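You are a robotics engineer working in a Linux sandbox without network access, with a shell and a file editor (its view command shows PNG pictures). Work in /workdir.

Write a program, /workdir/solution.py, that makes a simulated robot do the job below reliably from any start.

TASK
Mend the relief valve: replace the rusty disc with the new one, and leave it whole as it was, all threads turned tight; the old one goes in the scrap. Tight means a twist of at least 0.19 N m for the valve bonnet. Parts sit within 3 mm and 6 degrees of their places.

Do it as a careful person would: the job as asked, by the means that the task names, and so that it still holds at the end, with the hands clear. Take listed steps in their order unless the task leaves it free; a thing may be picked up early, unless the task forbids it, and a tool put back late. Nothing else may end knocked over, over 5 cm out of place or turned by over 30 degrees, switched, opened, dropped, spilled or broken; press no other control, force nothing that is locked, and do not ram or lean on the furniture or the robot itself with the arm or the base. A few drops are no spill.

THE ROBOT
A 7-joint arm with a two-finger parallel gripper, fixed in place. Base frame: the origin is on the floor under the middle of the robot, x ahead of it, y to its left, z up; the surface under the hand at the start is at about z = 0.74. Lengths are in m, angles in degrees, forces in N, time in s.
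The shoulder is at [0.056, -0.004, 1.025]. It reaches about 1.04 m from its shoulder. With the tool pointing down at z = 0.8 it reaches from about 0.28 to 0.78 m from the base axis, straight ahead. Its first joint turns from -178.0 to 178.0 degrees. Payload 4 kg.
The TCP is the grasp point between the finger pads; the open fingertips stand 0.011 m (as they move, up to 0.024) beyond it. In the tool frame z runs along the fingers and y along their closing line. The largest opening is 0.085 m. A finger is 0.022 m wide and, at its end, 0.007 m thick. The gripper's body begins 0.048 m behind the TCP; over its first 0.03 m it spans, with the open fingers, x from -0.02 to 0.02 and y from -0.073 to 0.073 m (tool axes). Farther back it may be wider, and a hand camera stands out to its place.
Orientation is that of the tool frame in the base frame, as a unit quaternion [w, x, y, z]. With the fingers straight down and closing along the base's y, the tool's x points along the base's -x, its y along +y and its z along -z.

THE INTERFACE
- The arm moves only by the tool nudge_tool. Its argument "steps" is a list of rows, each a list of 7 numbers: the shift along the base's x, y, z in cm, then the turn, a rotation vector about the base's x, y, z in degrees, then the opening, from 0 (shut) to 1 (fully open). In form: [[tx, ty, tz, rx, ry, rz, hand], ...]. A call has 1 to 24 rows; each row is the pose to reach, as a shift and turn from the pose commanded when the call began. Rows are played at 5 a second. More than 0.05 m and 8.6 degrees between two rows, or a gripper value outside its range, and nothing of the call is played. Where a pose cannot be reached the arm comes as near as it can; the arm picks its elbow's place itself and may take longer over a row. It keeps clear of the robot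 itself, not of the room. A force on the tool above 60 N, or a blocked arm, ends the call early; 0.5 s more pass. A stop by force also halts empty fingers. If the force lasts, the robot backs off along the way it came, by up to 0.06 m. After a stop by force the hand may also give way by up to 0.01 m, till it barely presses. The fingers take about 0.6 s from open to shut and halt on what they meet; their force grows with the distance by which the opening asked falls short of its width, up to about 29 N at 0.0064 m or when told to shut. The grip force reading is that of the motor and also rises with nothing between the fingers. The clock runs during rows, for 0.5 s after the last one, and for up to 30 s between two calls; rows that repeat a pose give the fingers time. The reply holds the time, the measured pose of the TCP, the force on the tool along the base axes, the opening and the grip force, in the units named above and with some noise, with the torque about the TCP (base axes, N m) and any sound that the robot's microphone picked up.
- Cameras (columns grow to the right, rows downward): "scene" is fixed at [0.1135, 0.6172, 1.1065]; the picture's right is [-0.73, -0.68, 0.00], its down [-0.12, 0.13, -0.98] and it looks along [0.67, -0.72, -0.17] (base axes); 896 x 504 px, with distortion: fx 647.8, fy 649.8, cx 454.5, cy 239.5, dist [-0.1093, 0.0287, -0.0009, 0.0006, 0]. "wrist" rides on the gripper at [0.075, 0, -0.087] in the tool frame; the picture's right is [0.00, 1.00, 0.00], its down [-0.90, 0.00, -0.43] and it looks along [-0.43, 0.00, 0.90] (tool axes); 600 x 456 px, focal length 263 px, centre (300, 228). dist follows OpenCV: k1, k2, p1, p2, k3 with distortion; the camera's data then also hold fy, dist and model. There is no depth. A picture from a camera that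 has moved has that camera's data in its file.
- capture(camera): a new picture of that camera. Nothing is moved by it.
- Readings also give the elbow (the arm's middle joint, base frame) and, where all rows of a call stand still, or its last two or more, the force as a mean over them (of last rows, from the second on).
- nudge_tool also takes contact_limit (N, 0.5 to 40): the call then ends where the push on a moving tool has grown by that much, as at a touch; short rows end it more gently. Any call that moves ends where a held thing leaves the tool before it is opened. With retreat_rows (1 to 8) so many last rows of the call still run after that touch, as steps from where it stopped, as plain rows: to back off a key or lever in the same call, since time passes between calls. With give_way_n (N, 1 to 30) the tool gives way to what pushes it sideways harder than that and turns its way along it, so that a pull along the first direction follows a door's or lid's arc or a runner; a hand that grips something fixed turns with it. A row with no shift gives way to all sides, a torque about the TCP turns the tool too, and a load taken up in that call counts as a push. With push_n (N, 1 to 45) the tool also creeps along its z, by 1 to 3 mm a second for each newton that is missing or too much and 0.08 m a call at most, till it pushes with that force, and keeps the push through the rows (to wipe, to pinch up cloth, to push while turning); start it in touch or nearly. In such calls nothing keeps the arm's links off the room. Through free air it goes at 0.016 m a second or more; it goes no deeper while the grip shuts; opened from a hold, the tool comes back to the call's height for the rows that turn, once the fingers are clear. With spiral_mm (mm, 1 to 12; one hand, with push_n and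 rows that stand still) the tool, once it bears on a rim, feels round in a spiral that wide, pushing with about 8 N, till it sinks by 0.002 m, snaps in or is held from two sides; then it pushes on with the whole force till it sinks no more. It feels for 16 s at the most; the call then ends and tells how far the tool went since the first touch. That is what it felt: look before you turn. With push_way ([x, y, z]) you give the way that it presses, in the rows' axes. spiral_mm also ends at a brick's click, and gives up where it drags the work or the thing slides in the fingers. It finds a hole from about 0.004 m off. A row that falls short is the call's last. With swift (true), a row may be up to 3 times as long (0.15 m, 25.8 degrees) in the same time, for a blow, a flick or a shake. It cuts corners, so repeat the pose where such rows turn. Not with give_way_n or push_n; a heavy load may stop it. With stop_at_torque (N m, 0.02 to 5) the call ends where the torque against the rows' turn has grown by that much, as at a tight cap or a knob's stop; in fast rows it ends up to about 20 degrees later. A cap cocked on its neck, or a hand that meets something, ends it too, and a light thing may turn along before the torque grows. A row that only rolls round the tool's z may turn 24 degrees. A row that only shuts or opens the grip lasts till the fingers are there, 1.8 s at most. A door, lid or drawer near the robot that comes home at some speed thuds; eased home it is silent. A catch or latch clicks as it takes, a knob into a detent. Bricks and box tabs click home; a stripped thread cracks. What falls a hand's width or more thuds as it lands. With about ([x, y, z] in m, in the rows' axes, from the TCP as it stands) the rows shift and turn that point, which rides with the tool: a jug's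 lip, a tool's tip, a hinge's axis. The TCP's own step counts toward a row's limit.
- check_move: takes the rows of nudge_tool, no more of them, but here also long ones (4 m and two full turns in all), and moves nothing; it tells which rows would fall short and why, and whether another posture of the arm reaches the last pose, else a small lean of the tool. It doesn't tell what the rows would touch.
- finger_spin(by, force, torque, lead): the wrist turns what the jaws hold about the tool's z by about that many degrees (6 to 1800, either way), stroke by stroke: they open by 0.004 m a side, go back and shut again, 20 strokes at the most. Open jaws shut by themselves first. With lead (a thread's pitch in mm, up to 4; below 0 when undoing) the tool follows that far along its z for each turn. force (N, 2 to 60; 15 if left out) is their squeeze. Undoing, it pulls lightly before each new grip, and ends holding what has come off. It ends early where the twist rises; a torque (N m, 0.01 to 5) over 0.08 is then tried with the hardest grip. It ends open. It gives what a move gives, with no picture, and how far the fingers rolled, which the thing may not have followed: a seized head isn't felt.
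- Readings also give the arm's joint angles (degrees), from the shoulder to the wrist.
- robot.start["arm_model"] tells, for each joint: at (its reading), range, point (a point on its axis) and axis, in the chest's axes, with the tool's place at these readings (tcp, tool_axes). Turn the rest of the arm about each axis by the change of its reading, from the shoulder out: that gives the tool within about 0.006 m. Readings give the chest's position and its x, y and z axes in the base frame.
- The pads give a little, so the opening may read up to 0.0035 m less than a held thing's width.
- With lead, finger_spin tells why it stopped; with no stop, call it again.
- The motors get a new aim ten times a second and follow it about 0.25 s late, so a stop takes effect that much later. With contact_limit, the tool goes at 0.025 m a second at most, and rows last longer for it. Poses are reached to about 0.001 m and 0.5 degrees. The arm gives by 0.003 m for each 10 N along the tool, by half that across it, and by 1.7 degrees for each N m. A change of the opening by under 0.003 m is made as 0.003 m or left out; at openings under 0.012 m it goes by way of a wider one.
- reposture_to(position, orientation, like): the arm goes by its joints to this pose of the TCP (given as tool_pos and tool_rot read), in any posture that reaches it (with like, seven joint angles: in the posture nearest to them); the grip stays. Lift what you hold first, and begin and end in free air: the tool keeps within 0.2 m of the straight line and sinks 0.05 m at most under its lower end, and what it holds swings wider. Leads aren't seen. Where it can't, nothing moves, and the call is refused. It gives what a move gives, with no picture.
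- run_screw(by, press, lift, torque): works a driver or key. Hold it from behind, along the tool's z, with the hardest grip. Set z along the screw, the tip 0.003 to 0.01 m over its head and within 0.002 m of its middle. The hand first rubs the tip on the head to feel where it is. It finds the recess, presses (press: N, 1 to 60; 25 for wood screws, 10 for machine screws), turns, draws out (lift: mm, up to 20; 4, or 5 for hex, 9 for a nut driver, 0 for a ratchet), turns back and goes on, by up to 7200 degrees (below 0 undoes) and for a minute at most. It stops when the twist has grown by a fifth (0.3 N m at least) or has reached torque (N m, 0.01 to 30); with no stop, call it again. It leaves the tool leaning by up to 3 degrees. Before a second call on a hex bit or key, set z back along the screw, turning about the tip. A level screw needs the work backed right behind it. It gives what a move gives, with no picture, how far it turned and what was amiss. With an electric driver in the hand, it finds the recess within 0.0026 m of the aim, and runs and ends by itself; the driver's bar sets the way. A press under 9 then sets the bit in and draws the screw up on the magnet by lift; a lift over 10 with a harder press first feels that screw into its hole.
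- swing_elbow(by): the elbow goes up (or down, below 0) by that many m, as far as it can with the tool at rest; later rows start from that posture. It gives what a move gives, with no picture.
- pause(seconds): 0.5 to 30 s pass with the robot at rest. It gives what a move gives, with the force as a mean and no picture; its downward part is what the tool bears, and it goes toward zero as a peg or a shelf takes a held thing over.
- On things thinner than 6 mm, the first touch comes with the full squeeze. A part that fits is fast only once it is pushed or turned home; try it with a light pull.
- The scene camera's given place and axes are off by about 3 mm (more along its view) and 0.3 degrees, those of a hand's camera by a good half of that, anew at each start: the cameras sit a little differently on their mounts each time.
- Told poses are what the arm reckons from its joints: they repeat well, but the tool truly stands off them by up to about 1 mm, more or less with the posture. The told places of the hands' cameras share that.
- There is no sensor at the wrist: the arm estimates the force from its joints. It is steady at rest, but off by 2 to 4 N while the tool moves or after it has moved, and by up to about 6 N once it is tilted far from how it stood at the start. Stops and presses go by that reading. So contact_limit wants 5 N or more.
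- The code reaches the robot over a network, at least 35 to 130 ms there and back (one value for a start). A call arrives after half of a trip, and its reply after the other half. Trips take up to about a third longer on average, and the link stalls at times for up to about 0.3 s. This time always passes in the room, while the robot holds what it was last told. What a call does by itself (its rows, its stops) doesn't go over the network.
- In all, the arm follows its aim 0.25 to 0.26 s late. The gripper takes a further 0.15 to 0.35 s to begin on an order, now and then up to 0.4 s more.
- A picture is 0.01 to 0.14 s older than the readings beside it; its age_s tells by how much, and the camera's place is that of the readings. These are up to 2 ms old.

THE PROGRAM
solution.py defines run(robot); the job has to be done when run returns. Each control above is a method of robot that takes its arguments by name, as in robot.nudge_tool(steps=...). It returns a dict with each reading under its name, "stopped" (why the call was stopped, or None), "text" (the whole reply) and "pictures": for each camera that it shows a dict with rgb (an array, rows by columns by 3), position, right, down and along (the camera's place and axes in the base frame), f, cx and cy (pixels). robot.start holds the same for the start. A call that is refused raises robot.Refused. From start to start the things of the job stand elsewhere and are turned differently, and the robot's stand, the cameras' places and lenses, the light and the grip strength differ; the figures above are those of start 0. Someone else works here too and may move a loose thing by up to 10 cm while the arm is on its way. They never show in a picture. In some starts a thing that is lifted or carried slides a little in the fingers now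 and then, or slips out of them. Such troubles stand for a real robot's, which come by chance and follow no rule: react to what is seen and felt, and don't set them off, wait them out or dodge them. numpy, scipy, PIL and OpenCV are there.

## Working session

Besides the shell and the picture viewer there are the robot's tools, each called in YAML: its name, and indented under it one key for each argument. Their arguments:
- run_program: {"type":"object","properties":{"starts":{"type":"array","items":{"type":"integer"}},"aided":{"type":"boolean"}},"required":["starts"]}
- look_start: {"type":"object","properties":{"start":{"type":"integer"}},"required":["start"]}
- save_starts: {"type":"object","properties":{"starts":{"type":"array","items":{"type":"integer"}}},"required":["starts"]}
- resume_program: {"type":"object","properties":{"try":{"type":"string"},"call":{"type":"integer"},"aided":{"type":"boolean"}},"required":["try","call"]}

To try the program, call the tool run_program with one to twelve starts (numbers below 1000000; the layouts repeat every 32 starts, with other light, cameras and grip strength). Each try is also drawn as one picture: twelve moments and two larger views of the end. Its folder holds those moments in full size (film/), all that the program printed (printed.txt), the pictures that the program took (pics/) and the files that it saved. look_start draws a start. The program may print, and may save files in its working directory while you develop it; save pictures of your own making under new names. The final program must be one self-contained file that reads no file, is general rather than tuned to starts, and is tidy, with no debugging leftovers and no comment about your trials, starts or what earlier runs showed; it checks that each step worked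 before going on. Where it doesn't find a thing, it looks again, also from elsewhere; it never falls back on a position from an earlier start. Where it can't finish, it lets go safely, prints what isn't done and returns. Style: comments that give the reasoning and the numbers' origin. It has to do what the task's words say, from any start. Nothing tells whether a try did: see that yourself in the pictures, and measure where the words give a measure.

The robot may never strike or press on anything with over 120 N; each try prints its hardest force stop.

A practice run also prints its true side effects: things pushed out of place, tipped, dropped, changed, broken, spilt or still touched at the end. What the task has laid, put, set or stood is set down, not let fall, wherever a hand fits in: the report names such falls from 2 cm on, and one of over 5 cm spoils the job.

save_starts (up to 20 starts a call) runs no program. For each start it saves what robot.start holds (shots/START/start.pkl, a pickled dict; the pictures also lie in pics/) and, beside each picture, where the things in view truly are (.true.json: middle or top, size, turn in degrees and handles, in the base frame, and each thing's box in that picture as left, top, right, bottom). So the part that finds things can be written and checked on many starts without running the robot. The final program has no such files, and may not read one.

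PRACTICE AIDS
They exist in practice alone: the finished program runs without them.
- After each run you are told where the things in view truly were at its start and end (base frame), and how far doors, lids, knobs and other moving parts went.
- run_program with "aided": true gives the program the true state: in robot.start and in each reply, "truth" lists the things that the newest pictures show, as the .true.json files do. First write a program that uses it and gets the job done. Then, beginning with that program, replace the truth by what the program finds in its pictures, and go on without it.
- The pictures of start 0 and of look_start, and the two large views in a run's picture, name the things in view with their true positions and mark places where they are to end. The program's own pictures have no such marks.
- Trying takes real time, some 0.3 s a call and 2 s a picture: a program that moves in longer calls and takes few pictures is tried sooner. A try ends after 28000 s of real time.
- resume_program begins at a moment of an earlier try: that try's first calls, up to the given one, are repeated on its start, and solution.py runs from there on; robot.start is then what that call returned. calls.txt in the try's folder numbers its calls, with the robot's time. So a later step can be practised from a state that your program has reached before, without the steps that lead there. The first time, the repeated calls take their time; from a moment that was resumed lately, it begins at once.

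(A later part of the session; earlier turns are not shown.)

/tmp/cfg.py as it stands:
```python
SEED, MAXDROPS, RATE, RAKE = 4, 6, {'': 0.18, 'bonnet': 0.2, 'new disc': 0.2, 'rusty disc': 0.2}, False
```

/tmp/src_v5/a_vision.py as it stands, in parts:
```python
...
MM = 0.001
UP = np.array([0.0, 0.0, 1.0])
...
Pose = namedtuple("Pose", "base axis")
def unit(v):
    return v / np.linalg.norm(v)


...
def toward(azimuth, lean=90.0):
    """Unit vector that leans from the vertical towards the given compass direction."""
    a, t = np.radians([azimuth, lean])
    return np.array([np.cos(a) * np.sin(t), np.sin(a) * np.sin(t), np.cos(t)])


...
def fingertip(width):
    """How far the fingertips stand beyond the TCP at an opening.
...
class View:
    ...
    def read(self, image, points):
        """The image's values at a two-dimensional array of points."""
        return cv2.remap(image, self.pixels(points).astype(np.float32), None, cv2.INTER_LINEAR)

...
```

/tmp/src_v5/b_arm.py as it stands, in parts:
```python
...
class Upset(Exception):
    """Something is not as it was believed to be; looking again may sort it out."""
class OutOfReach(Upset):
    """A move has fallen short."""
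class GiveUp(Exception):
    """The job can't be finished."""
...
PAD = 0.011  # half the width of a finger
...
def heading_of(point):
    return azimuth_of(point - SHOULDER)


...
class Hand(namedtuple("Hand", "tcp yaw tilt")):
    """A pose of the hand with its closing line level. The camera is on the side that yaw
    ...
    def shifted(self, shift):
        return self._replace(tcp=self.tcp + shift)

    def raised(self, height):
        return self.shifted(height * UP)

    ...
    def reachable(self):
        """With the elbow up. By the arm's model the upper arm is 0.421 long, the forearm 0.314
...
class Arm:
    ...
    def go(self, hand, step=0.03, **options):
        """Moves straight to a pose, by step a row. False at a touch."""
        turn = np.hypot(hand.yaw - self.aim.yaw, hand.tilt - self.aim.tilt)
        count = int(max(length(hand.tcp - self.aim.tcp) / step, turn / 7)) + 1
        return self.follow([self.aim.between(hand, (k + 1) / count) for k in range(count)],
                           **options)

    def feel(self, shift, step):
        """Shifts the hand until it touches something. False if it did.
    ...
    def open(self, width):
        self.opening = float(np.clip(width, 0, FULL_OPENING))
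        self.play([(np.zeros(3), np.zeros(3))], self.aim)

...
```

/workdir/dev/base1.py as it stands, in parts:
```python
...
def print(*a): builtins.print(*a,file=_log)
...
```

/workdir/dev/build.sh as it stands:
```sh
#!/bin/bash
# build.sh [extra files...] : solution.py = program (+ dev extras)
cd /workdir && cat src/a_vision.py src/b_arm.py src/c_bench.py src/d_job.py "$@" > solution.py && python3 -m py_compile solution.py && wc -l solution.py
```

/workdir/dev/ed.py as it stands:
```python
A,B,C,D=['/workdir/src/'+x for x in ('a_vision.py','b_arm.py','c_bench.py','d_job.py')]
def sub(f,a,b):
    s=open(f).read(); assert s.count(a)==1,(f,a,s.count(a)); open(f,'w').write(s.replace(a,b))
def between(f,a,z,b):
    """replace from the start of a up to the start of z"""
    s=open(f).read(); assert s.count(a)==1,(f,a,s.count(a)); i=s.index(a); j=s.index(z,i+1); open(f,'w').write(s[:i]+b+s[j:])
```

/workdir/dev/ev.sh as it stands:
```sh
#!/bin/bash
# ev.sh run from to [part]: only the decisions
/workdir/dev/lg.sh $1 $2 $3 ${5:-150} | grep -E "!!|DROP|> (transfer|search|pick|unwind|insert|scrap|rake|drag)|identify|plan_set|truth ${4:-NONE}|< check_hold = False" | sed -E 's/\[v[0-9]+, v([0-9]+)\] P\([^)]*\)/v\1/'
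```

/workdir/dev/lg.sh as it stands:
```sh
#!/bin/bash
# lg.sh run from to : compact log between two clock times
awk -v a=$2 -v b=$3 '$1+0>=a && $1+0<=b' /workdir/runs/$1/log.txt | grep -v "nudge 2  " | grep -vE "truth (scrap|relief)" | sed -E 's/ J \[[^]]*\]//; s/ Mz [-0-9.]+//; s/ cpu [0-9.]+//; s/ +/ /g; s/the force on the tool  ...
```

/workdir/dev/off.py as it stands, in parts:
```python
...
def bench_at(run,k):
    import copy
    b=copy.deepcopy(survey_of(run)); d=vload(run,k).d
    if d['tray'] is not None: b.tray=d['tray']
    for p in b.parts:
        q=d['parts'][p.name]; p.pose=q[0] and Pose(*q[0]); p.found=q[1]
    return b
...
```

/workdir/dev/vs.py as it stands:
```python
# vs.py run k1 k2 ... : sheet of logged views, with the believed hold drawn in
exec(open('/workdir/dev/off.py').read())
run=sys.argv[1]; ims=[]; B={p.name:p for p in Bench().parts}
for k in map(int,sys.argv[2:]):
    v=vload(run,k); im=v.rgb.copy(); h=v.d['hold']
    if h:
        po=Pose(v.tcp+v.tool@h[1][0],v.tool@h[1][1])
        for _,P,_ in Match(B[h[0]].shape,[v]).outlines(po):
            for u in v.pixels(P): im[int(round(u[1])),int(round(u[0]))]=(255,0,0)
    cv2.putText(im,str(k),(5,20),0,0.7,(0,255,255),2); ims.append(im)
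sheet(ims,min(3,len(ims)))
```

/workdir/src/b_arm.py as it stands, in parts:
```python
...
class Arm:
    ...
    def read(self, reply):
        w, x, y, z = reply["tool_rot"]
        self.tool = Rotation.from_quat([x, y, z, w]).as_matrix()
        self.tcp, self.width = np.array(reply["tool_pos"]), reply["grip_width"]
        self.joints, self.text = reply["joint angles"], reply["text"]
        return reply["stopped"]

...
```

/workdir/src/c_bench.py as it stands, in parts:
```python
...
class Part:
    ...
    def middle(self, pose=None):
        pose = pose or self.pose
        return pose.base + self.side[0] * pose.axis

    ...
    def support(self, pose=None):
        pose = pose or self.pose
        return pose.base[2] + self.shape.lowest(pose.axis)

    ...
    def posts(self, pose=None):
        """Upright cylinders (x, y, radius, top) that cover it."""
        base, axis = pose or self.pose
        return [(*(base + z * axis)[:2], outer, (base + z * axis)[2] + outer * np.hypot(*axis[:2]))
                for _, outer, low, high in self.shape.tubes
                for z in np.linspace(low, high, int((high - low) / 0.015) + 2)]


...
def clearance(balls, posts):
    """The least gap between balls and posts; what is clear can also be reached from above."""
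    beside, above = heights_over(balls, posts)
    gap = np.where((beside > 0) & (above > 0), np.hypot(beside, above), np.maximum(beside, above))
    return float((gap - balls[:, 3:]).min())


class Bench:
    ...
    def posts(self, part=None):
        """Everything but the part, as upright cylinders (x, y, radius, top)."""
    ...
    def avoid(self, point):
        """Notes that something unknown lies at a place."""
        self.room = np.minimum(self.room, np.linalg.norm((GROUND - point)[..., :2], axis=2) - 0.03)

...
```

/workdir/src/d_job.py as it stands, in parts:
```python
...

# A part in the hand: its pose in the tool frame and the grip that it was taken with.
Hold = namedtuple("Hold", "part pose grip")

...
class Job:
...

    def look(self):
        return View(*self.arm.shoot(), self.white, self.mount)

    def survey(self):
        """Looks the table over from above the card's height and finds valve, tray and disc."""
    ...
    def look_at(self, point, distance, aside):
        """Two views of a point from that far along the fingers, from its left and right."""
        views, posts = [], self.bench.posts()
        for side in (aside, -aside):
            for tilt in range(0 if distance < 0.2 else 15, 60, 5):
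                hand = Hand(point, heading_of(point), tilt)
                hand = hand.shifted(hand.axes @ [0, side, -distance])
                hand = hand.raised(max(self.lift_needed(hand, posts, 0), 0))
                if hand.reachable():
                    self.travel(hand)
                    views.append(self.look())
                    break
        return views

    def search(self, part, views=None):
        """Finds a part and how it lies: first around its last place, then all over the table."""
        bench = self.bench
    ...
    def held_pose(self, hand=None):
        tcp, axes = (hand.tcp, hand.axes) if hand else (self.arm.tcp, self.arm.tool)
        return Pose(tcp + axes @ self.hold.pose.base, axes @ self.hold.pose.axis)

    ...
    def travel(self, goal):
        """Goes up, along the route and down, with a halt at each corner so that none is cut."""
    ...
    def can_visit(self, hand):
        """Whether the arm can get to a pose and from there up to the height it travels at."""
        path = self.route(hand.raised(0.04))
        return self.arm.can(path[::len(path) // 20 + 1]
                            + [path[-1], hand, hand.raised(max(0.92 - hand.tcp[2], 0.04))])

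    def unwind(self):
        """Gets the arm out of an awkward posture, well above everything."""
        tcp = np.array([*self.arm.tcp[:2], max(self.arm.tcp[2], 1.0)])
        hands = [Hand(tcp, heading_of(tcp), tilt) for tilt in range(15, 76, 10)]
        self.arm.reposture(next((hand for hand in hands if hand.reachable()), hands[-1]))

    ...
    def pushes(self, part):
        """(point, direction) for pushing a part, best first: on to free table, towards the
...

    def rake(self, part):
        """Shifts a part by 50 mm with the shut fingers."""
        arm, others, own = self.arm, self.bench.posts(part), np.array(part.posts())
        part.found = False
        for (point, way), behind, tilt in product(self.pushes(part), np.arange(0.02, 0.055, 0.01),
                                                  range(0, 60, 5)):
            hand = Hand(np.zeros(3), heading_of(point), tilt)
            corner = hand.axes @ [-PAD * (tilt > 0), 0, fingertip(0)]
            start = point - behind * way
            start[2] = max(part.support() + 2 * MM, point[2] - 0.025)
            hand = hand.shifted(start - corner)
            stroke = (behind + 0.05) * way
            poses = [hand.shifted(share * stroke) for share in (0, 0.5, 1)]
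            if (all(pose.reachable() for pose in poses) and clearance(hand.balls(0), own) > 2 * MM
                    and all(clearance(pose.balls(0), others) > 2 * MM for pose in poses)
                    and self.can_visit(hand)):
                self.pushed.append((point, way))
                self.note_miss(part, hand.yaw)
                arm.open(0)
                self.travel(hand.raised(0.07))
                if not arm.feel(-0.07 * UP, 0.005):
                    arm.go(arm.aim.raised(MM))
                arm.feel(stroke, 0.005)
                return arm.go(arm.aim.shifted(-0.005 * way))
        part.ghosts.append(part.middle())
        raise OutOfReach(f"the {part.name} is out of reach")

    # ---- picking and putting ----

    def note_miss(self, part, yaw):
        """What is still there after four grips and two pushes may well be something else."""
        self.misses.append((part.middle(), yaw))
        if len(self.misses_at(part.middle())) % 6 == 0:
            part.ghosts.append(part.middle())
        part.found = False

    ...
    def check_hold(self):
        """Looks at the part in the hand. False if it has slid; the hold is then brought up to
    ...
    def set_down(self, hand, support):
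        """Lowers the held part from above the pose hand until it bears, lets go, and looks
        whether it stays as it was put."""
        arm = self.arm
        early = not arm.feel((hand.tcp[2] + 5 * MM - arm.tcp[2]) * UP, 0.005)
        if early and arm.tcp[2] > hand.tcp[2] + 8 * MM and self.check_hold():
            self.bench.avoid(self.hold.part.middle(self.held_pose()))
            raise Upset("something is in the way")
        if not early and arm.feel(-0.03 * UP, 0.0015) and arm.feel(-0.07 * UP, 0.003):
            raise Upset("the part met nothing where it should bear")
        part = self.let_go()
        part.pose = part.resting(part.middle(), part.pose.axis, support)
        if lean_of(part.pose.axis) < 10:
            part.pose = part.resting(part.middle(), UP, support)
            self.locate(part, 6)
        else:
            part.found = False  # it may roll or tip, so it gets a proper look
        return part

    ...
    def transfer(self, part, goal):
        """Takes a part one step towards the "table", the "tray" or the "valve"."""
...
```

View /tmp/a.png

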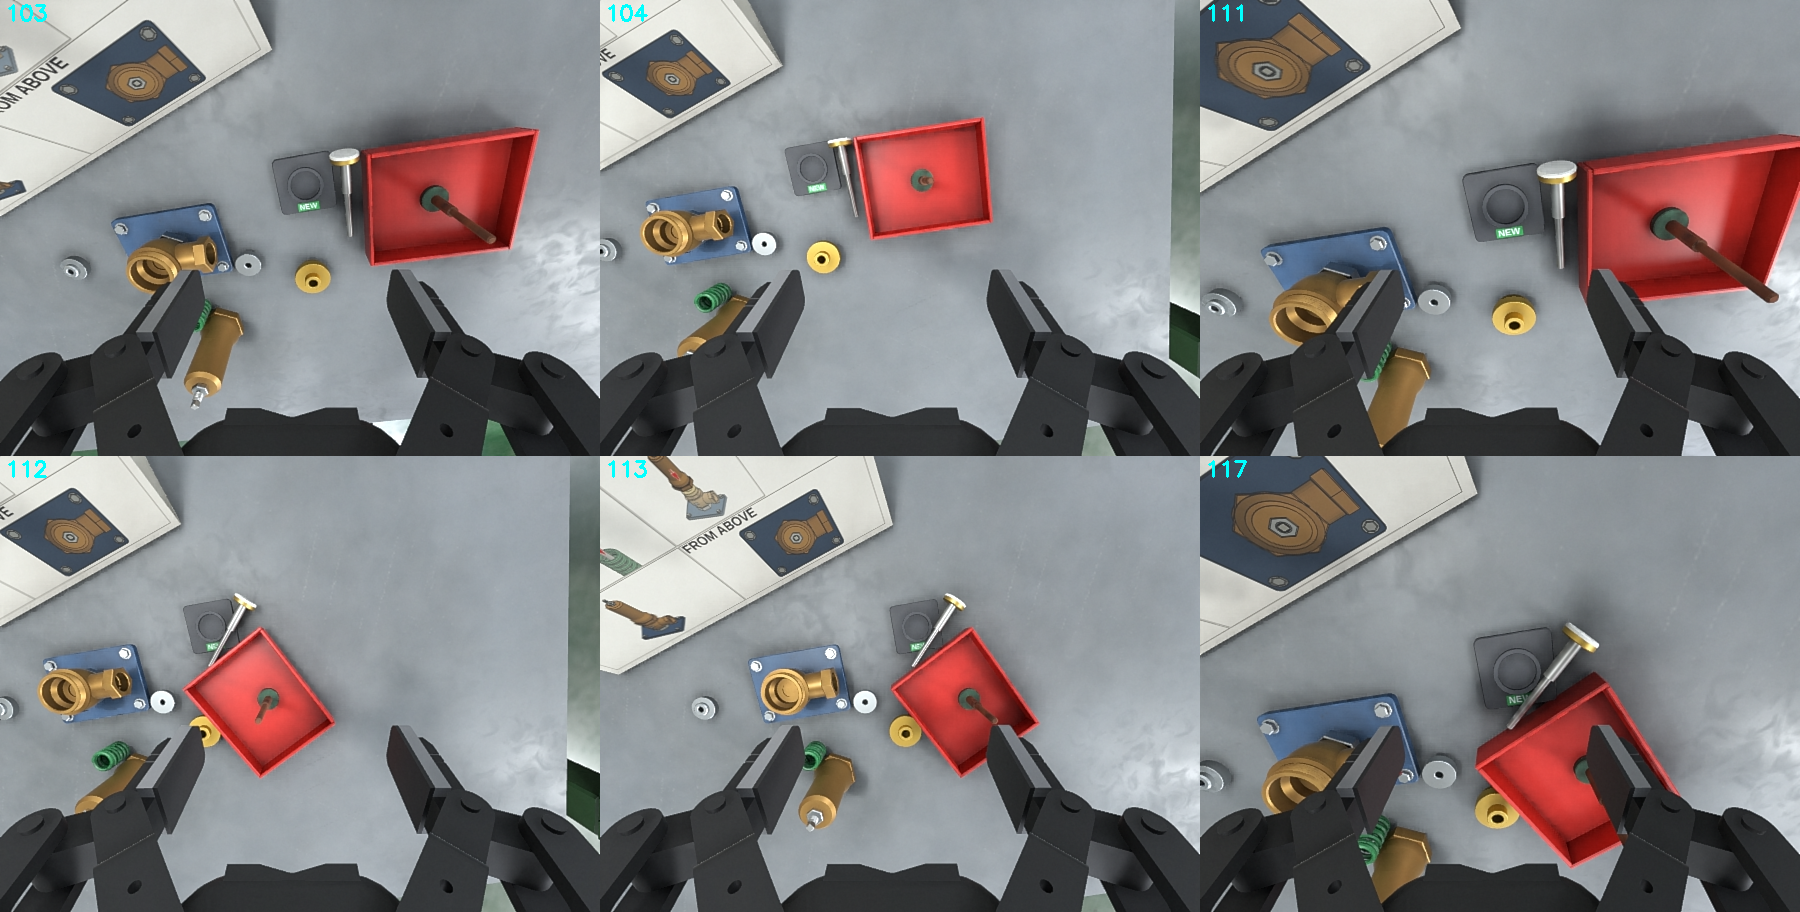

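```bash
cd /workdir && for f in runs/01[2-9]*/log.txt runs/020*/log.txt; do n=$(grep "truth scrap tray" $f | sed -E 's/.*\[([^]]*)\].*/\1/' | awk -F, 'NR==1{x=$1;y=$2} {d=sqrt(($1-x)^2+($2-y)^2); if(d>m)m=d} END{printf "%.3f",m}'); t=$(tail -1 $f | awk '{print $1}'); echo -n "${f:5:11}:$n:$t  "; done; echo; cat > /tmp/e.py <<'EOF'
exec(open('/workdir/dev/ed.py').read())
between(D,'''    def rake(self, part):
''','''    # ---- picking and putting ----''','''    def plan_rake(self, part):
        """Where to set the shut fingers down, the stroke from there and the push it makes."""
        others, own = self.bench.posts(part), np.array(part.posts())
        for (point, way), turn, behind, aside, deep in product(
                self.pushes(part), (0, 90, -90), (0.02, 0.035, 0.05), (0, 0.007, -0.007), (1, 0.3)):
            start = point - behind * way + aside * np.cross(UP, way)
            start[2] -= deep * min(point[2] - part.support() - 2 * MM, 0.025)
            stroke = (behind + 0.05) * way
            for tilt in range(0, 60, 5):
                hand = Hand(np.zeros(3), heading_of(point) + turn, tilt)
                hand = hand.shifted(start - hand.axes @ [-PAD * (tilt > 0), 0, fingertip(0)])
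                if hand.reachable() and hand.shifted(stroke).reachable():
                    # Every 5 mm of the way is checked, so that no thin wall is missed.
                    balls = hand.balls(0)
                    swept = np.linspace(balls, balls + [*stroke, 0], 21).reshape(-1, 4)
                    if (clearance(balls, own) > 2 * MM and clearance(swept, others) > MM
                            and self.can_visit(hand)):
                        return hand, stroke, (point, way)
                    break
        part.ghosts.append(part.middle())
        raise OutOfReach(f"the {part.name} is out of reach")

    def rake(self, part):
        """Shifts a part by 50 mm with the shut fingers."""
        arm, part.found = self.arm, False
        hand, stroke, push = self.plan_rake(part)
        self.pushed.append(push)
        self.note_miss(part, hand.yaw)
        arm.open(0)
        self.travel(hand.raised(0.07))
        if not arm.feel(-0.07 * UP, 0.005):
            arm.go(arm.aim.raised(MM))
        arm.feel(stroke, 0.005)
        arm.go(arm.aim.shifted(-0.005 * unit(stroke)))

''')
sub(D,'''        if early and arm.tcp[2] > hand.tcp[2] + 8 * MM and self.check_hold():
            self.bench.avoid(self.hold.part.middle(self.held_pose()))
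            raise Upset("something is in the way")
''','''        if early and arm.tcp[2] > hand.tcp[2] + 8 * MM:
            # Either the part hangs lower than it did, or it isn't the table that it bears on.
            self.check_hold()
            if self.hold.part.support(self.held_pose()) - self.doubt > support + 8 * MM:
                self.bench.avoid(self.hold.part.middle(self.held_pose()))
                raise Upset("something is in the way")
''')
sub(D,'''                if hand.reachable():
                    self.travel(hand)
                    views.append(self.look())
                    break
''','''                try:
                    if hand.reachable():
                        self.travel(hand)
                        views.append(self.look())
                        break
                except OutOfReach:
                    self.unwind()
''')
sub(D,'''    def look(self):
''','''    def look(self):
        if self.arm.clock > PATIENCE and not self.hold:
            raise GiveUp("it takes too long")
''')
sub(D,'''
# A part in the hand:''','''PATIENCE = 3600  # s; five times what the job takes when nothing falls

# A part in the hand:''')
sub(B,'''        self.joints, self.text = reply["joint angles"], reply["text"]
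''','''        self.joints, self.text, self.clock = reply["joint angles"], reply["text"], reply["clock"]
''')
EOF
python3 /tmp/e.py; cat > /tmp/t25.py <<'EOF'
exec(open('/workdir/dev/off.py').read())
def plan(run,k,name,base,lean,az):
    b=bench_at(run,k); p=[p for p in b.parts if p.name==name][0]; p.pose=Pose(np.array(base),toward(az,lean))
    j=Job.__new__(Job); j.bench=b; j.pushed=[]; j.misses=[]; j.can_visit=lambda h: True
    for _ in range(3):
        t0=time.process_time()
        try: hand,stroke,push=j.plan_rake(p); print(run,name,np.round(hand.tcp,3),'yaw %.0f tilt %.0f'%hand[1:],'stroke',np.round(stroke*1e3),'point',np.round(push[0]*1e3),'%.1fs'%(time.process_time()-t0)); j.pushed.append(push)
        except Upset as e: print(run,e,'%.1fs'%(time.process_time()-t0)); break
np.set_printoptions(precision=3)
plan('020_start48',103,'new disc',[0.7579,-0.113,0.7554],96.5,-179)
plan('019_start35',67,'rusty disc',[0.6098,-0.2857,0.7554],96.5,-82)
for run in sys.argv[1:]:
    txt=open('runs/%s/log.txt'%run).read()
    for m in list(re.finditer(r'< identify ([a-z ]*?) \[v(\d+), v(\d+)\] P\([^)]*\) = P\(\[([^\]]*)\] lean ([\d.]+) az ([-\d]+)\) cpu.*\n.*> transfer.*\n.*> rake',txt))[:4]:
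        plan(run,int(m.group(3)),m.group(1),list(map(float,m.group(4).split())),float(m.group(5)),float(m.group(6)))
EOF
python3 /tmp/t25.py 020_start46 017_start28
```

```text
012_start1/:0.000:756.9  012_start12:0.000:  012_start19:0.000:831.2  012_start3/:0.000:742.8  012_start5/:0.000:259.1  012_start7/:0.000:732.1  012_start8/:0.000:703.3  012_start9/:0.000:935.0  014_start12:0.000:716.6  014_start13:0.000:458.1  014_start14:0.000:681.8  014_start15:0.000:658.2  014_start16:0.000:747.0  014_start5/:0.000:713.7  015_start13:0.000:825.4  015_start17:0.000:1823.0  015_start18:0.000:887.4  015_start20:0.000:906.2  015_start21:0.000:1272.9  015_start22:0.000:2432.9  016_start17:0.000:752.4  016_start22:0.010:1561.4  016_start23:0.000:1211.2  016_start24:0.000:903.3  016_start25:0.000:1470.5  016_start26:0.000:1450.0  017_start22:0.000:1201.9  017_start25:0.000:1403.4  017_start27:0.000:1634.7  017_start28:0.000:4943.1  017_start29:0.000:641.4  017_start30:0.000:1381.2  018_start31:0.000:665.4  018_start32:0.000:747.3  018_start33:0.000:653.6  018_start34:0.000:755.5  018_start36:0.000:677.8  018_start38:0.000:732.9  018_start42:0.000:991.6  018_start43:0.000:667.4  019_start22:0.000:1071.3  019_start28:0.000:830.1  019_start29:0.000:935.9  019_start35:0.003:1057.9  019_start39:0.000:1168.8  019_start41:0.001:1132.4  020_start44:0.000:1054.8  020_start46:0.000:1079.0  020_start48:0.173:12497.8  020_start51:0.000:1111.0  020_start55:0.000:1158.2  020_start58:0.000:1626.1  020_start65:0.000:1040.2  020_start66:0.000:922.9  
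020_start48 new disc [ 0.79  -0.131  0.776] yaw -9 tilt 10 stroke [-66.  54.   0.] point [ 752. -113.  755.] 2.9s
020_start48 new disc [ 0.724 -0.077  0.776] yaw -9 tilt 10 stroke [ 77. -63.   0.] point [ 752. -113.  755.] 5.8s
020_start48 new disc [ 0.79  -0.131  0.776] yaw -9 tilt 10 stroke [-66.  54.   0.] point [ 752. -113.  755.] 7.3s
019_start35 rusty disc [ 0.642 -0.376  0.766] yaw -34 tilt 0 stroke [-70.   4.   0.] point [ 622. -375.  745.] 0.0s
019_start35 rusty disc [ 0.601 -0.36   0.767] yaw -34 tilt 5 stroke [ 71. -47.   0.] point [ 622. -375.  745.] 1.8s
019_start35 rusty disc [ 0.642 -0.376  0.766] yaw -34 tilt 0 stroke [-70.   4.   0.] point [ 622. -375.  745.] 1.9s
020_start46 the rusty disc is out of reach 3.9s
017_start28 lower spring plate [0.55  0.085 0.776] yaw 101 tilt 0 stroke [-84. -16.   0.] point [514.  85. 756.] 0.2s
017_start28 lower spring plate [0.55  0.085 0.776] yaw 101 tilt 0 stroke [-84. -16.   0.] point [514.  85. 756.] 1.6s
017_start28 lower spring plate [0.466 0.069 0.776] yaw 101 tilt 0 stroke [98. 19.  0.] point [514.  85. 756.] 2.0s
017_start28 lower spring plate [0.494 0.137 0.79 ] yaw 13 tilt 0 stroke [ 19. -83.   0.] point [509. 104. 770.] 1.3s
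017_start28 lower spring plate [0.51  0.069 0.79 ] yaw 13 tilt 0 stroke [-19.  83.   0.] point [509. 104. 770.] 1.0s
017_start28 lower spring plate [0.494 0.137 0.79 ] yaw 13 tilt 0 stroke [ 19. -83.   0.] point [509. 104. 770.] 1.6s
017_start28 the rusty disc is out of reach 3.6s
017_start28 the rusty disc is out of reach 4.0s
```

```bash
cd /workdir && dev/lg.sh 020_start46 372 440 150 | grep -vE "pause|fit" | grep -E "identify|rake|can_visit| G |truth rusty|pick"; dev/ev.sh 017_start28 1100 1500 "rusty" | grep -v "= None" | head -12;  K=$(grep "identify rusty disc.*= P" runs/020_start46/log.txt | head -1 | sed -E 's/.*\[v([0-9]+), v.*/\1/'); K2=$(grep "identify rusty disc.*= P" runs/017_start28/log.txt | head -1 | sed -E 's/.*\[v([0-9]+), v.*/\1/'); python3 dev/vs.py 020_start46 $K $((K+1)); cp /tmp/a.png /tmp/b.png; python3 dev/vs.py 017_start28 $K2 $((K2+1)); python3 -c "
import cv2,numpy as np
cv2.imwrite('/tmp/a.png',np.vstack([cv2.imread('/tmp/b.png'),cv2.imread('/tmp/a.png')]))"
```

```text
 375.9 < identify rusty disc [v54, v55] P([ 0.7887 -0.0541 0.7554] lean 96.5 az -23) = P([ 0.7882 -0.0521 0.7554] lean 96.5 az -26)
 375.9 > rake rusty disc
 375.9 < can_visit H([ 0.7941 -0.0146 0.7683] -4 30.0) = True
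 388.4 . nudge 15 G [0.7944, -0.0146, 0.7678] F [-0.3, -2.1, 0.3] w 0.0
 392.8 . nudge 19 G [0.7873, -0.1047, 0.7676] F [1.8, -1.5, -1.0] w 0.0
 393.6 < rake = True
 403.9 truth rusty disc [0.832, -0.126, 0.75] 97
 420.3 < identify rusty disc [v58, v59] P([ 0.7835 -0.1402 0.7554] lean 96.5 az 16) = P([ 0.783 -0.1375 0.7581] lean 96.5 az 14)
 420.3 < can_visit H([ 0.8056 -0.1321 0.7703] 14 33.0) = True
 420.3 > pick rusty disc G(yaw 14 tilt 33 pinch [-3. 0. 16.6] spare 22)
 433.9 . nudge 8 G [0.8057, -0.1317, 0.7726] F [0.0, -1.2, 0.9] w 0.0336
 436.4 . nudge 3 G [0.8049, -0.1314, 0.7699] F [0.3, -1.0, 0.6] w 0.0336
1166.6 < identify rusty disc v158 = P([0.8416 0.1756 0.7578] lean 96.5 az -100)
1166.6 > transfer rusty disc table
1166.6 > rake rusty disc
1166.6 !! OutOfReach rake the rusty disc is out of reach
1174.9 > unwind
1177.2 > search rusty disc
1405.3 < identify rusty disc v186 = P([0.8432 0.1432 0.7621] lean 96.5 az -99)
1405.3 > transfer rusty disc table
1405.3 > rake rusty disc
1405.3 !! OutOfReach rake the rusty disc is out of reach
1412.6 > unwind
1414.0 > search rusty disc
```

View /tmp/a.png

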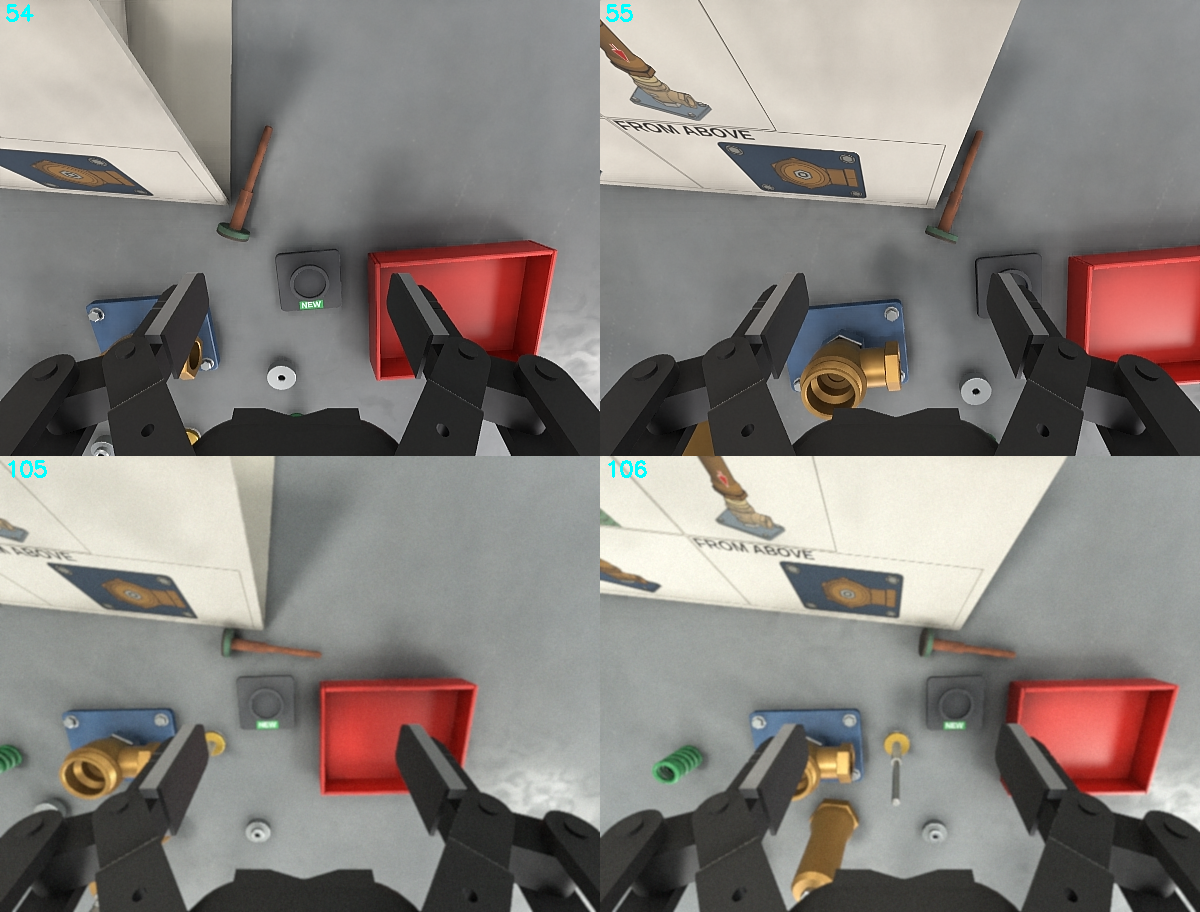

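```bash
cd /workdir && cat > /tmp/e.py <<'EOF'
exec(open('/workdir/dev/ed.py').read())
between(D,'''        for (point, way), turn, behind, aside, deep in product(
''','''        part.ghosts.append(part.middle())
        raise OutOfReach(f"the {part.name} is out of reach")

    def rake''','''        for (point, way), turn, behind, aside, deep, tilt in product(
                self.pushes(part), (0, 90, -90), (0.02, 0.035, 0.05), (0, 0.007, -0.007), (1, 0.3),
                range(0, 60, 10)):
            start = point - behind * way + aside * np.cross(UP, way)
            start[2] -= deep * min(point[2] - part.support() - 2 * MM, 0.025)
            hand = Hand(np.zeros(3), heading_of(point) + turn, tilt)
            hand = hand.shifted(start - hand.axes @ [-PAD * (tilt > 0), 0, fingertip(0)])
            stroke, balls = (behind + 0.05) * way, hand.balls(0)
            # Every 5 mm of the way is checked, so that no thin wall is missed.
            swept = np.linspace(balls, balls + [*stroke, 0], 21)
            if (hand.reachable() and hand.shifted(stroke).reachable()
                    and clearance(balls, own) > 2 * MM
                    and all(clearance(step, others) > MM for step in swept)
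                    and self.can_visit(hand)):
                return hand, stroke, (point, way)
''')
EOF
python3 /tmp/e.py; python3 /tmp/t25.py 020_start46 017_start28 | grep -v "lower spring"
```

```text
020_start48 new disc [ 0.79  -0.131  0.776] yaw -9 tilt 10 stroke [-66.  54.   0.] point [ 752. -113.  755.] 2.0s
020_start48 new disc [ 0.731 -0.086  0.777] yaw -9 tilt 20 stroke [ 66. -54.   0.] point [ 752. -113.  755.] 6.4s
020_start48 new disc [ 0.651 -0.097  0.768] yaw 79 tilt 10 stroke [ 69. -13.   0.] point [ 668. -115.  745.] 7.0s
019_start35 rusty disc [ 0.642 -0.376  0.766] yaw -34 tilt 0 stroke [-70.   4.   0.] point [ 622. -375.  745.] 0.0s
019_start35 rusty disc [ 0.6   -0.36   0.767] yaw -34 tilt 40 stroke [ 58. -39.   0.] point [ 622. -375.  745.] 1.1s
019_start35 rusty disc [ 0.642 -0.376  0.766] yaw -34 tilt 0 stroke [-70.   4.   0.] point [ 622. -375.  745.] 1.1s
020_start46 rusty disc [ 0.802 -0.086  0.776] yaw -4 tilt 40 stroke [-37.  77.   0.] point [794. -55. 755.] 0.3s
020_start46 rusty disc [ 0.794 -0.02   0.777] yaw -4 tilt 30 stroke [ -6. -85.   0.] point [794. -55. 755.] 0.3s
020_start46 rusty disc [ 0.802 -0.086  0.776] yaw -4 tilt 40 stroke [-37.  77.   0.] point [794. -55. 755.] 1.5s
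017_start28 rusty disc [ 0.758 -0.045  0.768] yaw -6 tilt 30 stroke [ 69. -49.   0.] point [784. -71. 743.] 0.3s
017_start28 rusty disc [ 0.802 -0.077  0.768] yaw -6 tilt 30 stroke [-57.  41.   0.] point [784. -71. 743.] 0.6s
017_start28 rusty disc [ 0.758 -0.045  0.768] yaw -6 tilt 30 stroke [ 69. -49.   0.] point [784. -71. 743.] 1.7s
017_start28 rusty disc [ 0.744 -0.033  0.77 ] yaw -4 tilt 40 stroke [ 58. -39.   0.] point [768. -45. 745.] 0.4s
017_start28 rusty disc [ 0.786 -0.046  0.768] yaw -4 tilt 30 stroke [-70.   4.   0.] point [768. -45. 745.] 0.4s
017_start28 rusty disc [ 0.744 -0.033  0.77 ] yaw -4 tilt 40 stroke [ 58. -39.   0.] point [768. -45. 745.] 2.2s
```

```bash
cd /workdir && cp -r src /tmp/src_v6 && echo "SEED, MAXDROPS, RATE, RAKE, PATIENCE = 4, 6, {'': 0.18, 'bonnet': 0.2, 'new disc': 0.2, 'rusty disc': 0.2}, False, 2200" > /tmp/cfg.py && dev/build.sh dev/harness.py dev/drops.py /tmp/cfg.py
```

```text
2118 solution.py
```

run_program:
  starts: [48,45,47,49,50,52,53,54]
  aided: true

```text
start 48: the program ran to its end; ended at 779 s after 563 calls; force stops 0; side effects: none; picture: runs/021_start48/film.png
truly, at the start (base frame, m): new disc middle [0.8, -0.111, 0.792], turned 111.0 degrees; valve bonnet middle [0.68, 0.1, 0.858], turned -90.0 degrees; scrap top [0.69, -0.21, 0.744], turned -90.0 degrees
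truly, at the end (base frame, m): valve bonnet middle [0.68, 0.1, 0.858], turned 20.0 degrees; rusty disc middle [0.69, -0.211, 0.796], turned -118.0 degrees; scrap top [0.69, -0.21, 0.744], turned -90.0 degrees; relief valve leaflet middle [0.889, 0.169, 0.873], turned -73.0 degrees; scrap tray middle [0.69, -0.21, 0.755], turned -90.0 degrees
The valve has its new disc and is tight; the rusty disc is in the scrap.
t=779 views=105 129 DROP bonnet; 216 DROP upper spring plate; 261 DROP spring; 336 DROP spindle guide; 454 DROP spindle guide

start 45: the program ran to its end; ended at 772 s after 537 calls; force stops 0; side effects: none; picture: runs/021_start45/film.png
truly, at the start (base frame, m): new disc middle [0.592, 0.185, 0.792], turned -29.0 degrees; valve bonnet middle [0.68, 0.1, 0.858], turned -90.0 degrees; scrap top [0.69, -0.21, 0.744], turned -90.0 degrees
truly, at the end (base frame, m): valve bonnet middle [0.68, 0.1, 0.858], turned -76.0 degrees; rusty disc middle [0.69, -0.21, 0.796], turned -117.0 degrees; scrap top [0.69, -0.21, 0.744], turned -90.0 degrees; relief valve leaflet middle [0.921, 0.162, 0.873], turned -78.0 degrees; scrap tray middle [0.69, -0.21, 0.755], turned -90.0 degrees
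The valve has its new disc and is tight; the rusty disc is in the scrap.
t=772 views=99 383 DROP spindle guide; 474 DROP lower spring plate

start 47: the program ran to its end; ended at 837 s after 599 calls; force stops 0; side effects: none; picture: runs/021_start47/film.png
truly, at the start (base frame, m): new disc middle [0.783, 0.108, 0.792], turned 40.0 degrees; valve bonnet middle [0.68, 0.2, 0.858], turned -90.0 degrees; scrap top [0.69, -0.11, 0.744], turned -90.0 degrees; scrap tray middle [0.69, -0.11, 0.755], turned -90.0 degrees
truly, at the end (base frame, m): valve bonnet middle [0.68, 0.2, 0.858], turned 9.0 degrees; rusty disc middle [0.691, -0.111, 0.796], turned -118.0 degrees; scrap top [0.69, -0.11, 0.744], turned -90.0 degrees; relief valve leaflet middle [0.956, 0.244, 0.873], turned -89.0 degrees; scrap tray middle [0.69, -0.11, 0.755], turned -90.0 degrees
The valve has its new disc and is tight; the rusty disc is in the scrap.
t=837 views=109 136 DROP bonnet; 286 DROP lower spring plate; 334 DROP spindle guide; 540 DROP spring

start 49: the program ran to its end; ended at 1695 s after 1214 calls; force stops 0; side effects: none; picture: runs/021_start49/film.png
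truly, at the start (base frame, m): new disc middle [0.786, 0.187, 0.792], turned 16.0 degrees; valve bonnet middle [0.68, 0.25, 0.858], turned -90.0 degrees; scrap top [0.69, -0.06, 0.744], turned -90.0 degrees; scrap tray middle [0.69, -0.06, 0.755], turned -90.0 degrees
truly, at the end (base frame, m): valve bonnet middle [0.68, 0.25, 0.858], turned -89.0 degrees; rusty disc middle [0.691, -0.06, 0.796], turned -117.0 degrees; scrap top [0.69, -0.06, 0.744], turned -90.0 degrees; scrap tray middle [0.69, -0.06, 0.755], turned -90.0 degrees; relief valve leaflet middle [1.021, 0.366, 0.873], turned -89.0 degrees
The valve has its new disc and is tight; the rusty disc is in the scrap.
t=1695 views=244 256 DROP spindle guide; 382 fingers met something on their way down; 464 spindle guide is out of reach; 748 fingers met something on their way down; 834 spindle guide is out of reach; 1043 a pose is out of reach; 1088 DROP spindle guide; 1130 DROP spindle guide; 1175 DROP spindle guide; 1278 DROP spindle guide

start 50: the program ran to its end; ended at 2206 s after 1779 calls; force stops 0; side effects: none; picture: runs/021_start50/film.png
truly, at the start (base frame, m): new disc middle [0.772, 0.041, 0.792], turned -177.0 degrees; valve bonnet middle [0.68, 0.15, 0.858], turned -90.0 degrees; scrap top [0.69, -0.16, 0.744], turned -90.0 degrees; scrap tray middle [0.69, -0.16, 0.755], turned -90.0 degrees
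truly, at the end (base frame, m): new disc middle [0.68, 0.15, 0.836], turned -166.0 degrees; spindle guide middle [0.68, 0.15, 0.813], turned -115.0 degrees; spring plate middle [0.65, 0.288, 0.755], turned -19.0 degrees; valve spring middle [0.536, 0.188, 0.759], turned 36.0 degrees; spring plate middle [0.581, 0.251, 0.747], turned -78.0 degrees; valve bonnet middle [0.581, 0.05, 0.8], turned -91.0 degrees; rusty disc middle [0.691, -0.159, 0.796], turned -118.0 degrees; scrap top [0.69, -0.16, 0.744], turned -90.0 degrees; relief valve leaflet middle [0.981, 0.1, 0.873], turned -92.0 degrees
Stopped: it takes too long. Not done: fit the lower spring plate; fit the spring; fit the upper spring plate; fit the bonnet; tighten the bonnet.
t=2206 views=364 197 DROP spring; 326 DROP spindle guide; 525 DROP lower spring plate; 1752 fingers did not close on lower spring pl; 2203 it takes too long

start 52: the program ran to its end; ended at 950 s after 666 calls; force stops 0; side effects: none; picture: runs/021_start52/film.png
truly, at the start (base frame, m): new disc middle [0.693, -0.06, 0.792], turned 37.0 degrees; valve bonnet middle [0.68, 0.05, 0.858], turned -90.0 degrees; scrap top [0.69, -0.26, 0.744], turned -90.0 degrees; scrap tray middle [0.69, -0.26, 0.755], turned -90.0 degrees
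truly, at the end (base frame, m): valve bonnet middle [0.68, 0.05, 0.858], turned -84.0 degrees; rusty disc middle [0.691, -0.26, 0.796], turned -117.0 degrees; scrap top [0.69, -0.26, 0.744], turned -90.0 degrees; relief valve leaflet middle [0.982, 0.081, 0.873], turned -76.0 degrees; scrap tray middle [0.69, -0.26, 0.755], turned -90.0 degrees
The valve has its new disc and is tight; the rusty disc is in the scrap.
t=950 views=126 129 DROP bonnet; 249 DROP spring; 433 DROP new disc; 657 lower spring plate is not where it was

start 53: the program ran to its end; ended at 1000 s after 756 calls; force stops 0; side effects: none; picture: runs/021_start53/film.png
truly, at the start (base frame, m): new disc middle [0.646, -0.098, 0.792], turned 95.0 degrees; valve bonnet middle [0.68, 0.05, 0.858], turned -90.0 degrees; scrap top [0.69, -0.26, 0.744], turned -90.0 degrees; scrap tray middle [0.69, -0.26, 0.755], turned -90.0 degrees
truly, at the end (base frame, m): valve bonnet middle [0.68, 0.05, 0.858], turned -86.0 degrees; rusty disc middle [0.69, -0.26, 0.796], turned -116.0 degrees; scrap top [0.69, -0.26, 0.744], turned -90.0 degrees; relief valve leaflet middle [0.935, -0.074, 0.873], turned -85.0 degrees; scrap tray middle [0.69, -0.26, 0.755], turned -90.0 degrees
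The valve has its new disc and is tight; the rusty disc is in the scrap.
t=1000 views=142 218 DROP lower spring plate; 361 DROP new disc; 411 DROP new disc; 640 DROP lower spring plate; 680 DROP lower spring plate; 800 DROP upper spring plate

start 54: the program ran to its end; ended at 823 s after 597 calls; force stops 0; side effects: none; picture: runs/021_start54/film.png
truly, at the start (base frame, m): new disc middle [0.703, 0.153, 0.792], turned 77.0 degrees; valve bonnet middle [0.68, 0.05, 0.858], turned -90.0 degrees; scrap top [0.69, -0.26, 0.744], turned -90.0 degrees; scrap tray middle [0.69, -0.26, 0.755], turned -90.0 degrees
truly, at the end (base frame, m): valve bonnet middle [0.68, 0.05, 0.858], turned -76.0 degrees; rusty disc middle [0.691, -0.26, 0.796], turned -117.0 degrees; scrap top [0.69, -0.26, 0.744], turned -90.0 degrees; relief valve leaflet middle [0.934, 0.091, 0.873], turned -94.0 degrees; scrap tray middle [0.69, -0.26, 0.755], turned -90.0 degrees
The valve has its new disc and is tight; the rusty disc is in the scrap.
t=823 views=113 123 DROP bonnet; 412 DROP spindle guide; 456 DROP spindle guide; 546 SLIP 4;
```

```bash
cd /workdir; dev/lg.sh 021_start50 520 800 140 | grep -E "DROP|truth spring plate|candidate|identify|< look_at" | sed -E 's/P\(\[[^)]*\) =/=/' | head -40; echo; dev/ev.sh 021_start49 250 1090 "spindle" | grep -v "= None" | cut -c1-130
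```

```text
 525.0 DROP lower spring plate [0.668 0.2046 0.9221]
 525.0 !! Upset travel DROP lower spring plate
 525.0 > recover DROP lower spring plate
 533.8 truth spring plate [0.637, 0.188, 0.766] 90
 536.7 < look_at = [v78, v79]
 536.7 candidate S(P([ 0.5774 -0.021 0.7558] lean 90.0 az -36) e0.13 c0.68 n72 m-0.4)
 547.6 < look_at = [v80, v81]
 547.6 < identify lower spring plate [v80, v81] = None
 547.6 candidate S(P([ 0.5648 -0.0308 0.7558] lean 90.0 az 72) e0.18 c0.81 n102 m-0.2)
 558.3 < look_at = [v82, v83]
 558.3 < identify lower spring plate [v82, v83] = None
 558.3 candidate S(P([ 0.4377 -0.1317 0.7558] lean 90.0 az -108) e0.10 c1.00 n13 m-0.3)
 569.8 < look_at = [v84, v85]
 569.8 < identify lower spring plate [v84, v85] = None
 569.8 candidate S(P([ 0.9327 -0.1317 0.7558] lean 90.0 az -108) e0.46 c1.00 n27 m1.3)
 582.5 < look_at = [v86, v87]
 582.5 < identify lower spring plate [v86, v87] = None
 582.5 candidate S(P([ 0.73 -0.0211 0.7417] lean 1.0 az 94) e0.39 c1.00 n139 m2.2)
 593.9 < look_at = [v88, v89]
 593.9 < identify lower spring plate [v88, v89] = None
 593.9 candidate S(P([0.6338 0.1476 0.7527] lean 87.5 az 180) e0.43 c0.95 n113 m2.3)
 608.3 < look_at = [v90, v91]
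 608.3 < identify lower spring plate [v90, v91] = None
 608.3 candidate S(P([0.6344 0.1128 0.7529] lean 84.0 az -180) e0.38 c0.93 n115 m1.8)
 618.7 < look_at = [v92, v93]
 618.7 < identify lower spring plate [v92, v93] = None
 618.7 candidate S(P([0.7352 0.1348 0.7553] lean 106.4 az -178) e0.37 c0.82 n108 m1.4)
 632.1 < look_at = [v94, v95]
 632.1 < identify lower spring plate [v94, v95] = None
 632.1 no more candidates
 640.1 < look_at = [v96, v97]
 640.1 candidate S(P([0.5827 0.1292 0.7558] lean 90.0 az 108) e0.14 c0.87 n92 m-0.5)
 650.5 < look_at = [v98, v99]
 650.5 < identify lower spring plate [v98, v99] = None
 650.5 candidate S(P([ 0.6426 -0.004 0.7558] lean 90.0 az 144) e0.23 c0.94 n95 m0.3)
 663.5 < look_at = [v100, v101]
 663.5 < identify lower spring plate [v100, v101] = None
 663.5 candidate S(P([ 0.5726 -0.0035 0.7558] lean 90.0 az -144) e0.26 c0.98 n32 m0.3)
 674.1 < look_at = [v102, v103]
 674.1 < identify lower spring plate [v102, v103] = None

 250.6 < plan_set_aside = H([0.4601 0.2301 0.7816] 30 0.0)
 255.7 DROP spindle guide [0.4601 0.2298 0.8267]
 255.7 !! Upset travel DROP spindle guide
 255.7 > recover DROP spindle guide
 259.3 > search spindle guide
 273.4 truth spindle guide [0.419, 0.232, 0.756] 146
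 278.2 < identify spindle guide v40 = P([0.4252 0.2317 0.7658] lean 147.6 az 175)
 278.2 > transfer spindle guide table
 278.2 > pick spindle guide G(yaw -5 tilt 30 pinch [0. 0. 9.5] spare 22)
 300.5 < plan_set_aside = H([0.421 0.2346 0.7709] 78 -27.9)
 307.5 truth spindle guide [0.42, 0.229, 0.801] 87
 314.5 > search spindle guide
 328.7 truth spindle guide [0.422, 0.227, 0.763] 90
 332.8 < identify spindle guide v49 = P([0.4239 0.2397 0.7623] lean 90.0 az -103)
 332.8 > transfer spindle guide table
 332.8 > pick spindle guide G(yaw 77 tilt 45 pinch [ 3.5 0. 14.6] spare 22)
 355.6 < plan_set_aside = H([0.4257 0.2369 0.7647] 122 -45.4)
 362.6 truth spindle guide [0.43, 0.23, 0.792] 0
 370.2 truth spindle guide [0.431, 0.23, 0.753] 0
 370.2 > transfer rusty disc tray
 370.2 > pick rusty disc G(yaw 22 tilt 0 pinch [0. 0. 6.2] spare 22)
 382.5 !! Upset approach the fingers met something on their way down
 386.2 > search rusty disc
 403.6 < identify rusty disc v60 = P([0.6797 0.2497 0.784 ] lean 0.0 az 20)
 403.6 > search spindle guide
 463.8 < identify spindle guide v70 = P([0.6669 0.2155 0.7727] lean 142.0 az 5)
 463.8 > transfer spindle guide table
 463.8 > rake spindle guide
 463.8 !! OutOfReach rake the spindle guide is out of reach
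 472.1 > unwind
 474.6 > search spindle guide
 628.2 < identify spindle guide v94 = P([0.8831 0.3587 0.766 ] lean 180.0 az -51)
 628.2 > transfer spindle guide table
 628.2 > pick spindle guide G(yaw 0 tilt 57 pinch [-1.5 0. 12.5] spare 22)
 648.3 truth spindle guide [0.884, 0.358, 0.753] 180
 655.4 truth spindle guide [0.883, 0.359, 0.947] 180
 655.4 < plan_set_aside = H([0.5047 0.4552 0.7718] 135 -33.0)
 666.3 truth spindle guide [0.511, 0.449, 0.801] 90
 673.7 > search spindle guide
 694.1 < identify spindle guide v103 = P([0.5007 0.4564 0.7623] lean 90.0 az -46)
 694.1 > transfer spindle guide table
 694.1 > pick spindle guide G(yaw 134 tilt 45 pinch [ 3.5 0. 14.6] spare 22)
 705.7 truth spindle guide [0.51, 0.448, 0.763] 90
 714.5 truth spindle guide [0.509, 0.447, 0.762] 90
 718.0 truth spindle guide [0.51, 0.447, 0.792] 90
 718.0 < plan_set_aside = H([0.5046 0.4358 0.7648] 134 -45.1)
 735.0 > transfer rusty disc tray
 735.0 > pick rusty disc G(yaw 22 tilt 5 pinch [0. 0. 7.1] spare 22)
 748.2 !! Upset approach the fingers met something on their way down
 752.0 > search rusty disc
 769.8 < identify rusty disc v114 = P([0.68 0.25 0.784] lean 0.0 az 15)
 769.8 > search spindle guide
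 833.6 < identify spindle guide v124 = P([0.6689 0.2157 0.7763] lean 142.0 az 4)
 833.6 > transfer spindle guide table
 833.6 > rake spindle guide
 833.6 !! OutOfReach rake the spindle guide is out of reach
 841.7 > unwind
 843.5 > search spindle guide
 936.7 truth spindle guide [0.881, 0.38, 0.753] 0
 941.2 < identify spindle guide v140 = P([0.8806 0.3807 0.74 ] lean 0.0 az -140)
 941.2 > transfer rusty disc tray
 941.2 > pick rusty disc G(yaw 22 tilt 0 pinch [0. 0. 6.2] spare 22)
 962.4 > scrap
 985.4 > transfer new disc valve
 985.4 > pick new disc G(yaw 14 tilt 15 pinch [0. 0. 8.6] spare 22)
1002.6 > insert
1020.1 > transfer spindle guide valve
1020.1 > pick spindle guide G(yaw 10 tilt 40 pinch [-8. 0. 21.5] spare 22)
1037.2 truth spindle guide [0.88, 0.38, 0.753] 0
1038.7 > insert
1042.8 !! OutOfReach travel a pose is out of reach
1042.8 > unwind
1047.8 truth spindle guide [0.88, 0.382, 0.973] 5
1047.8 < plan_set_aside = H([0.7781 0.3443 0.783 ] 71 40.0)
1064.0 truth spindle guide [0.781, 0.351, 0.753] 0
1064.0 > transfer spindle guide valve
1066.7 > pick spindle guide G(yaw 26 tilt 20 pinch [-7.5 0. 21.2] spare 22)
1085.0 > insert
1087.6 DROP spindle guide [0.7798 0.3501 0.8516]
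1087.6 !! Upset travel DROP spindle guide
1087.6 > recover DROP spindle guide
```

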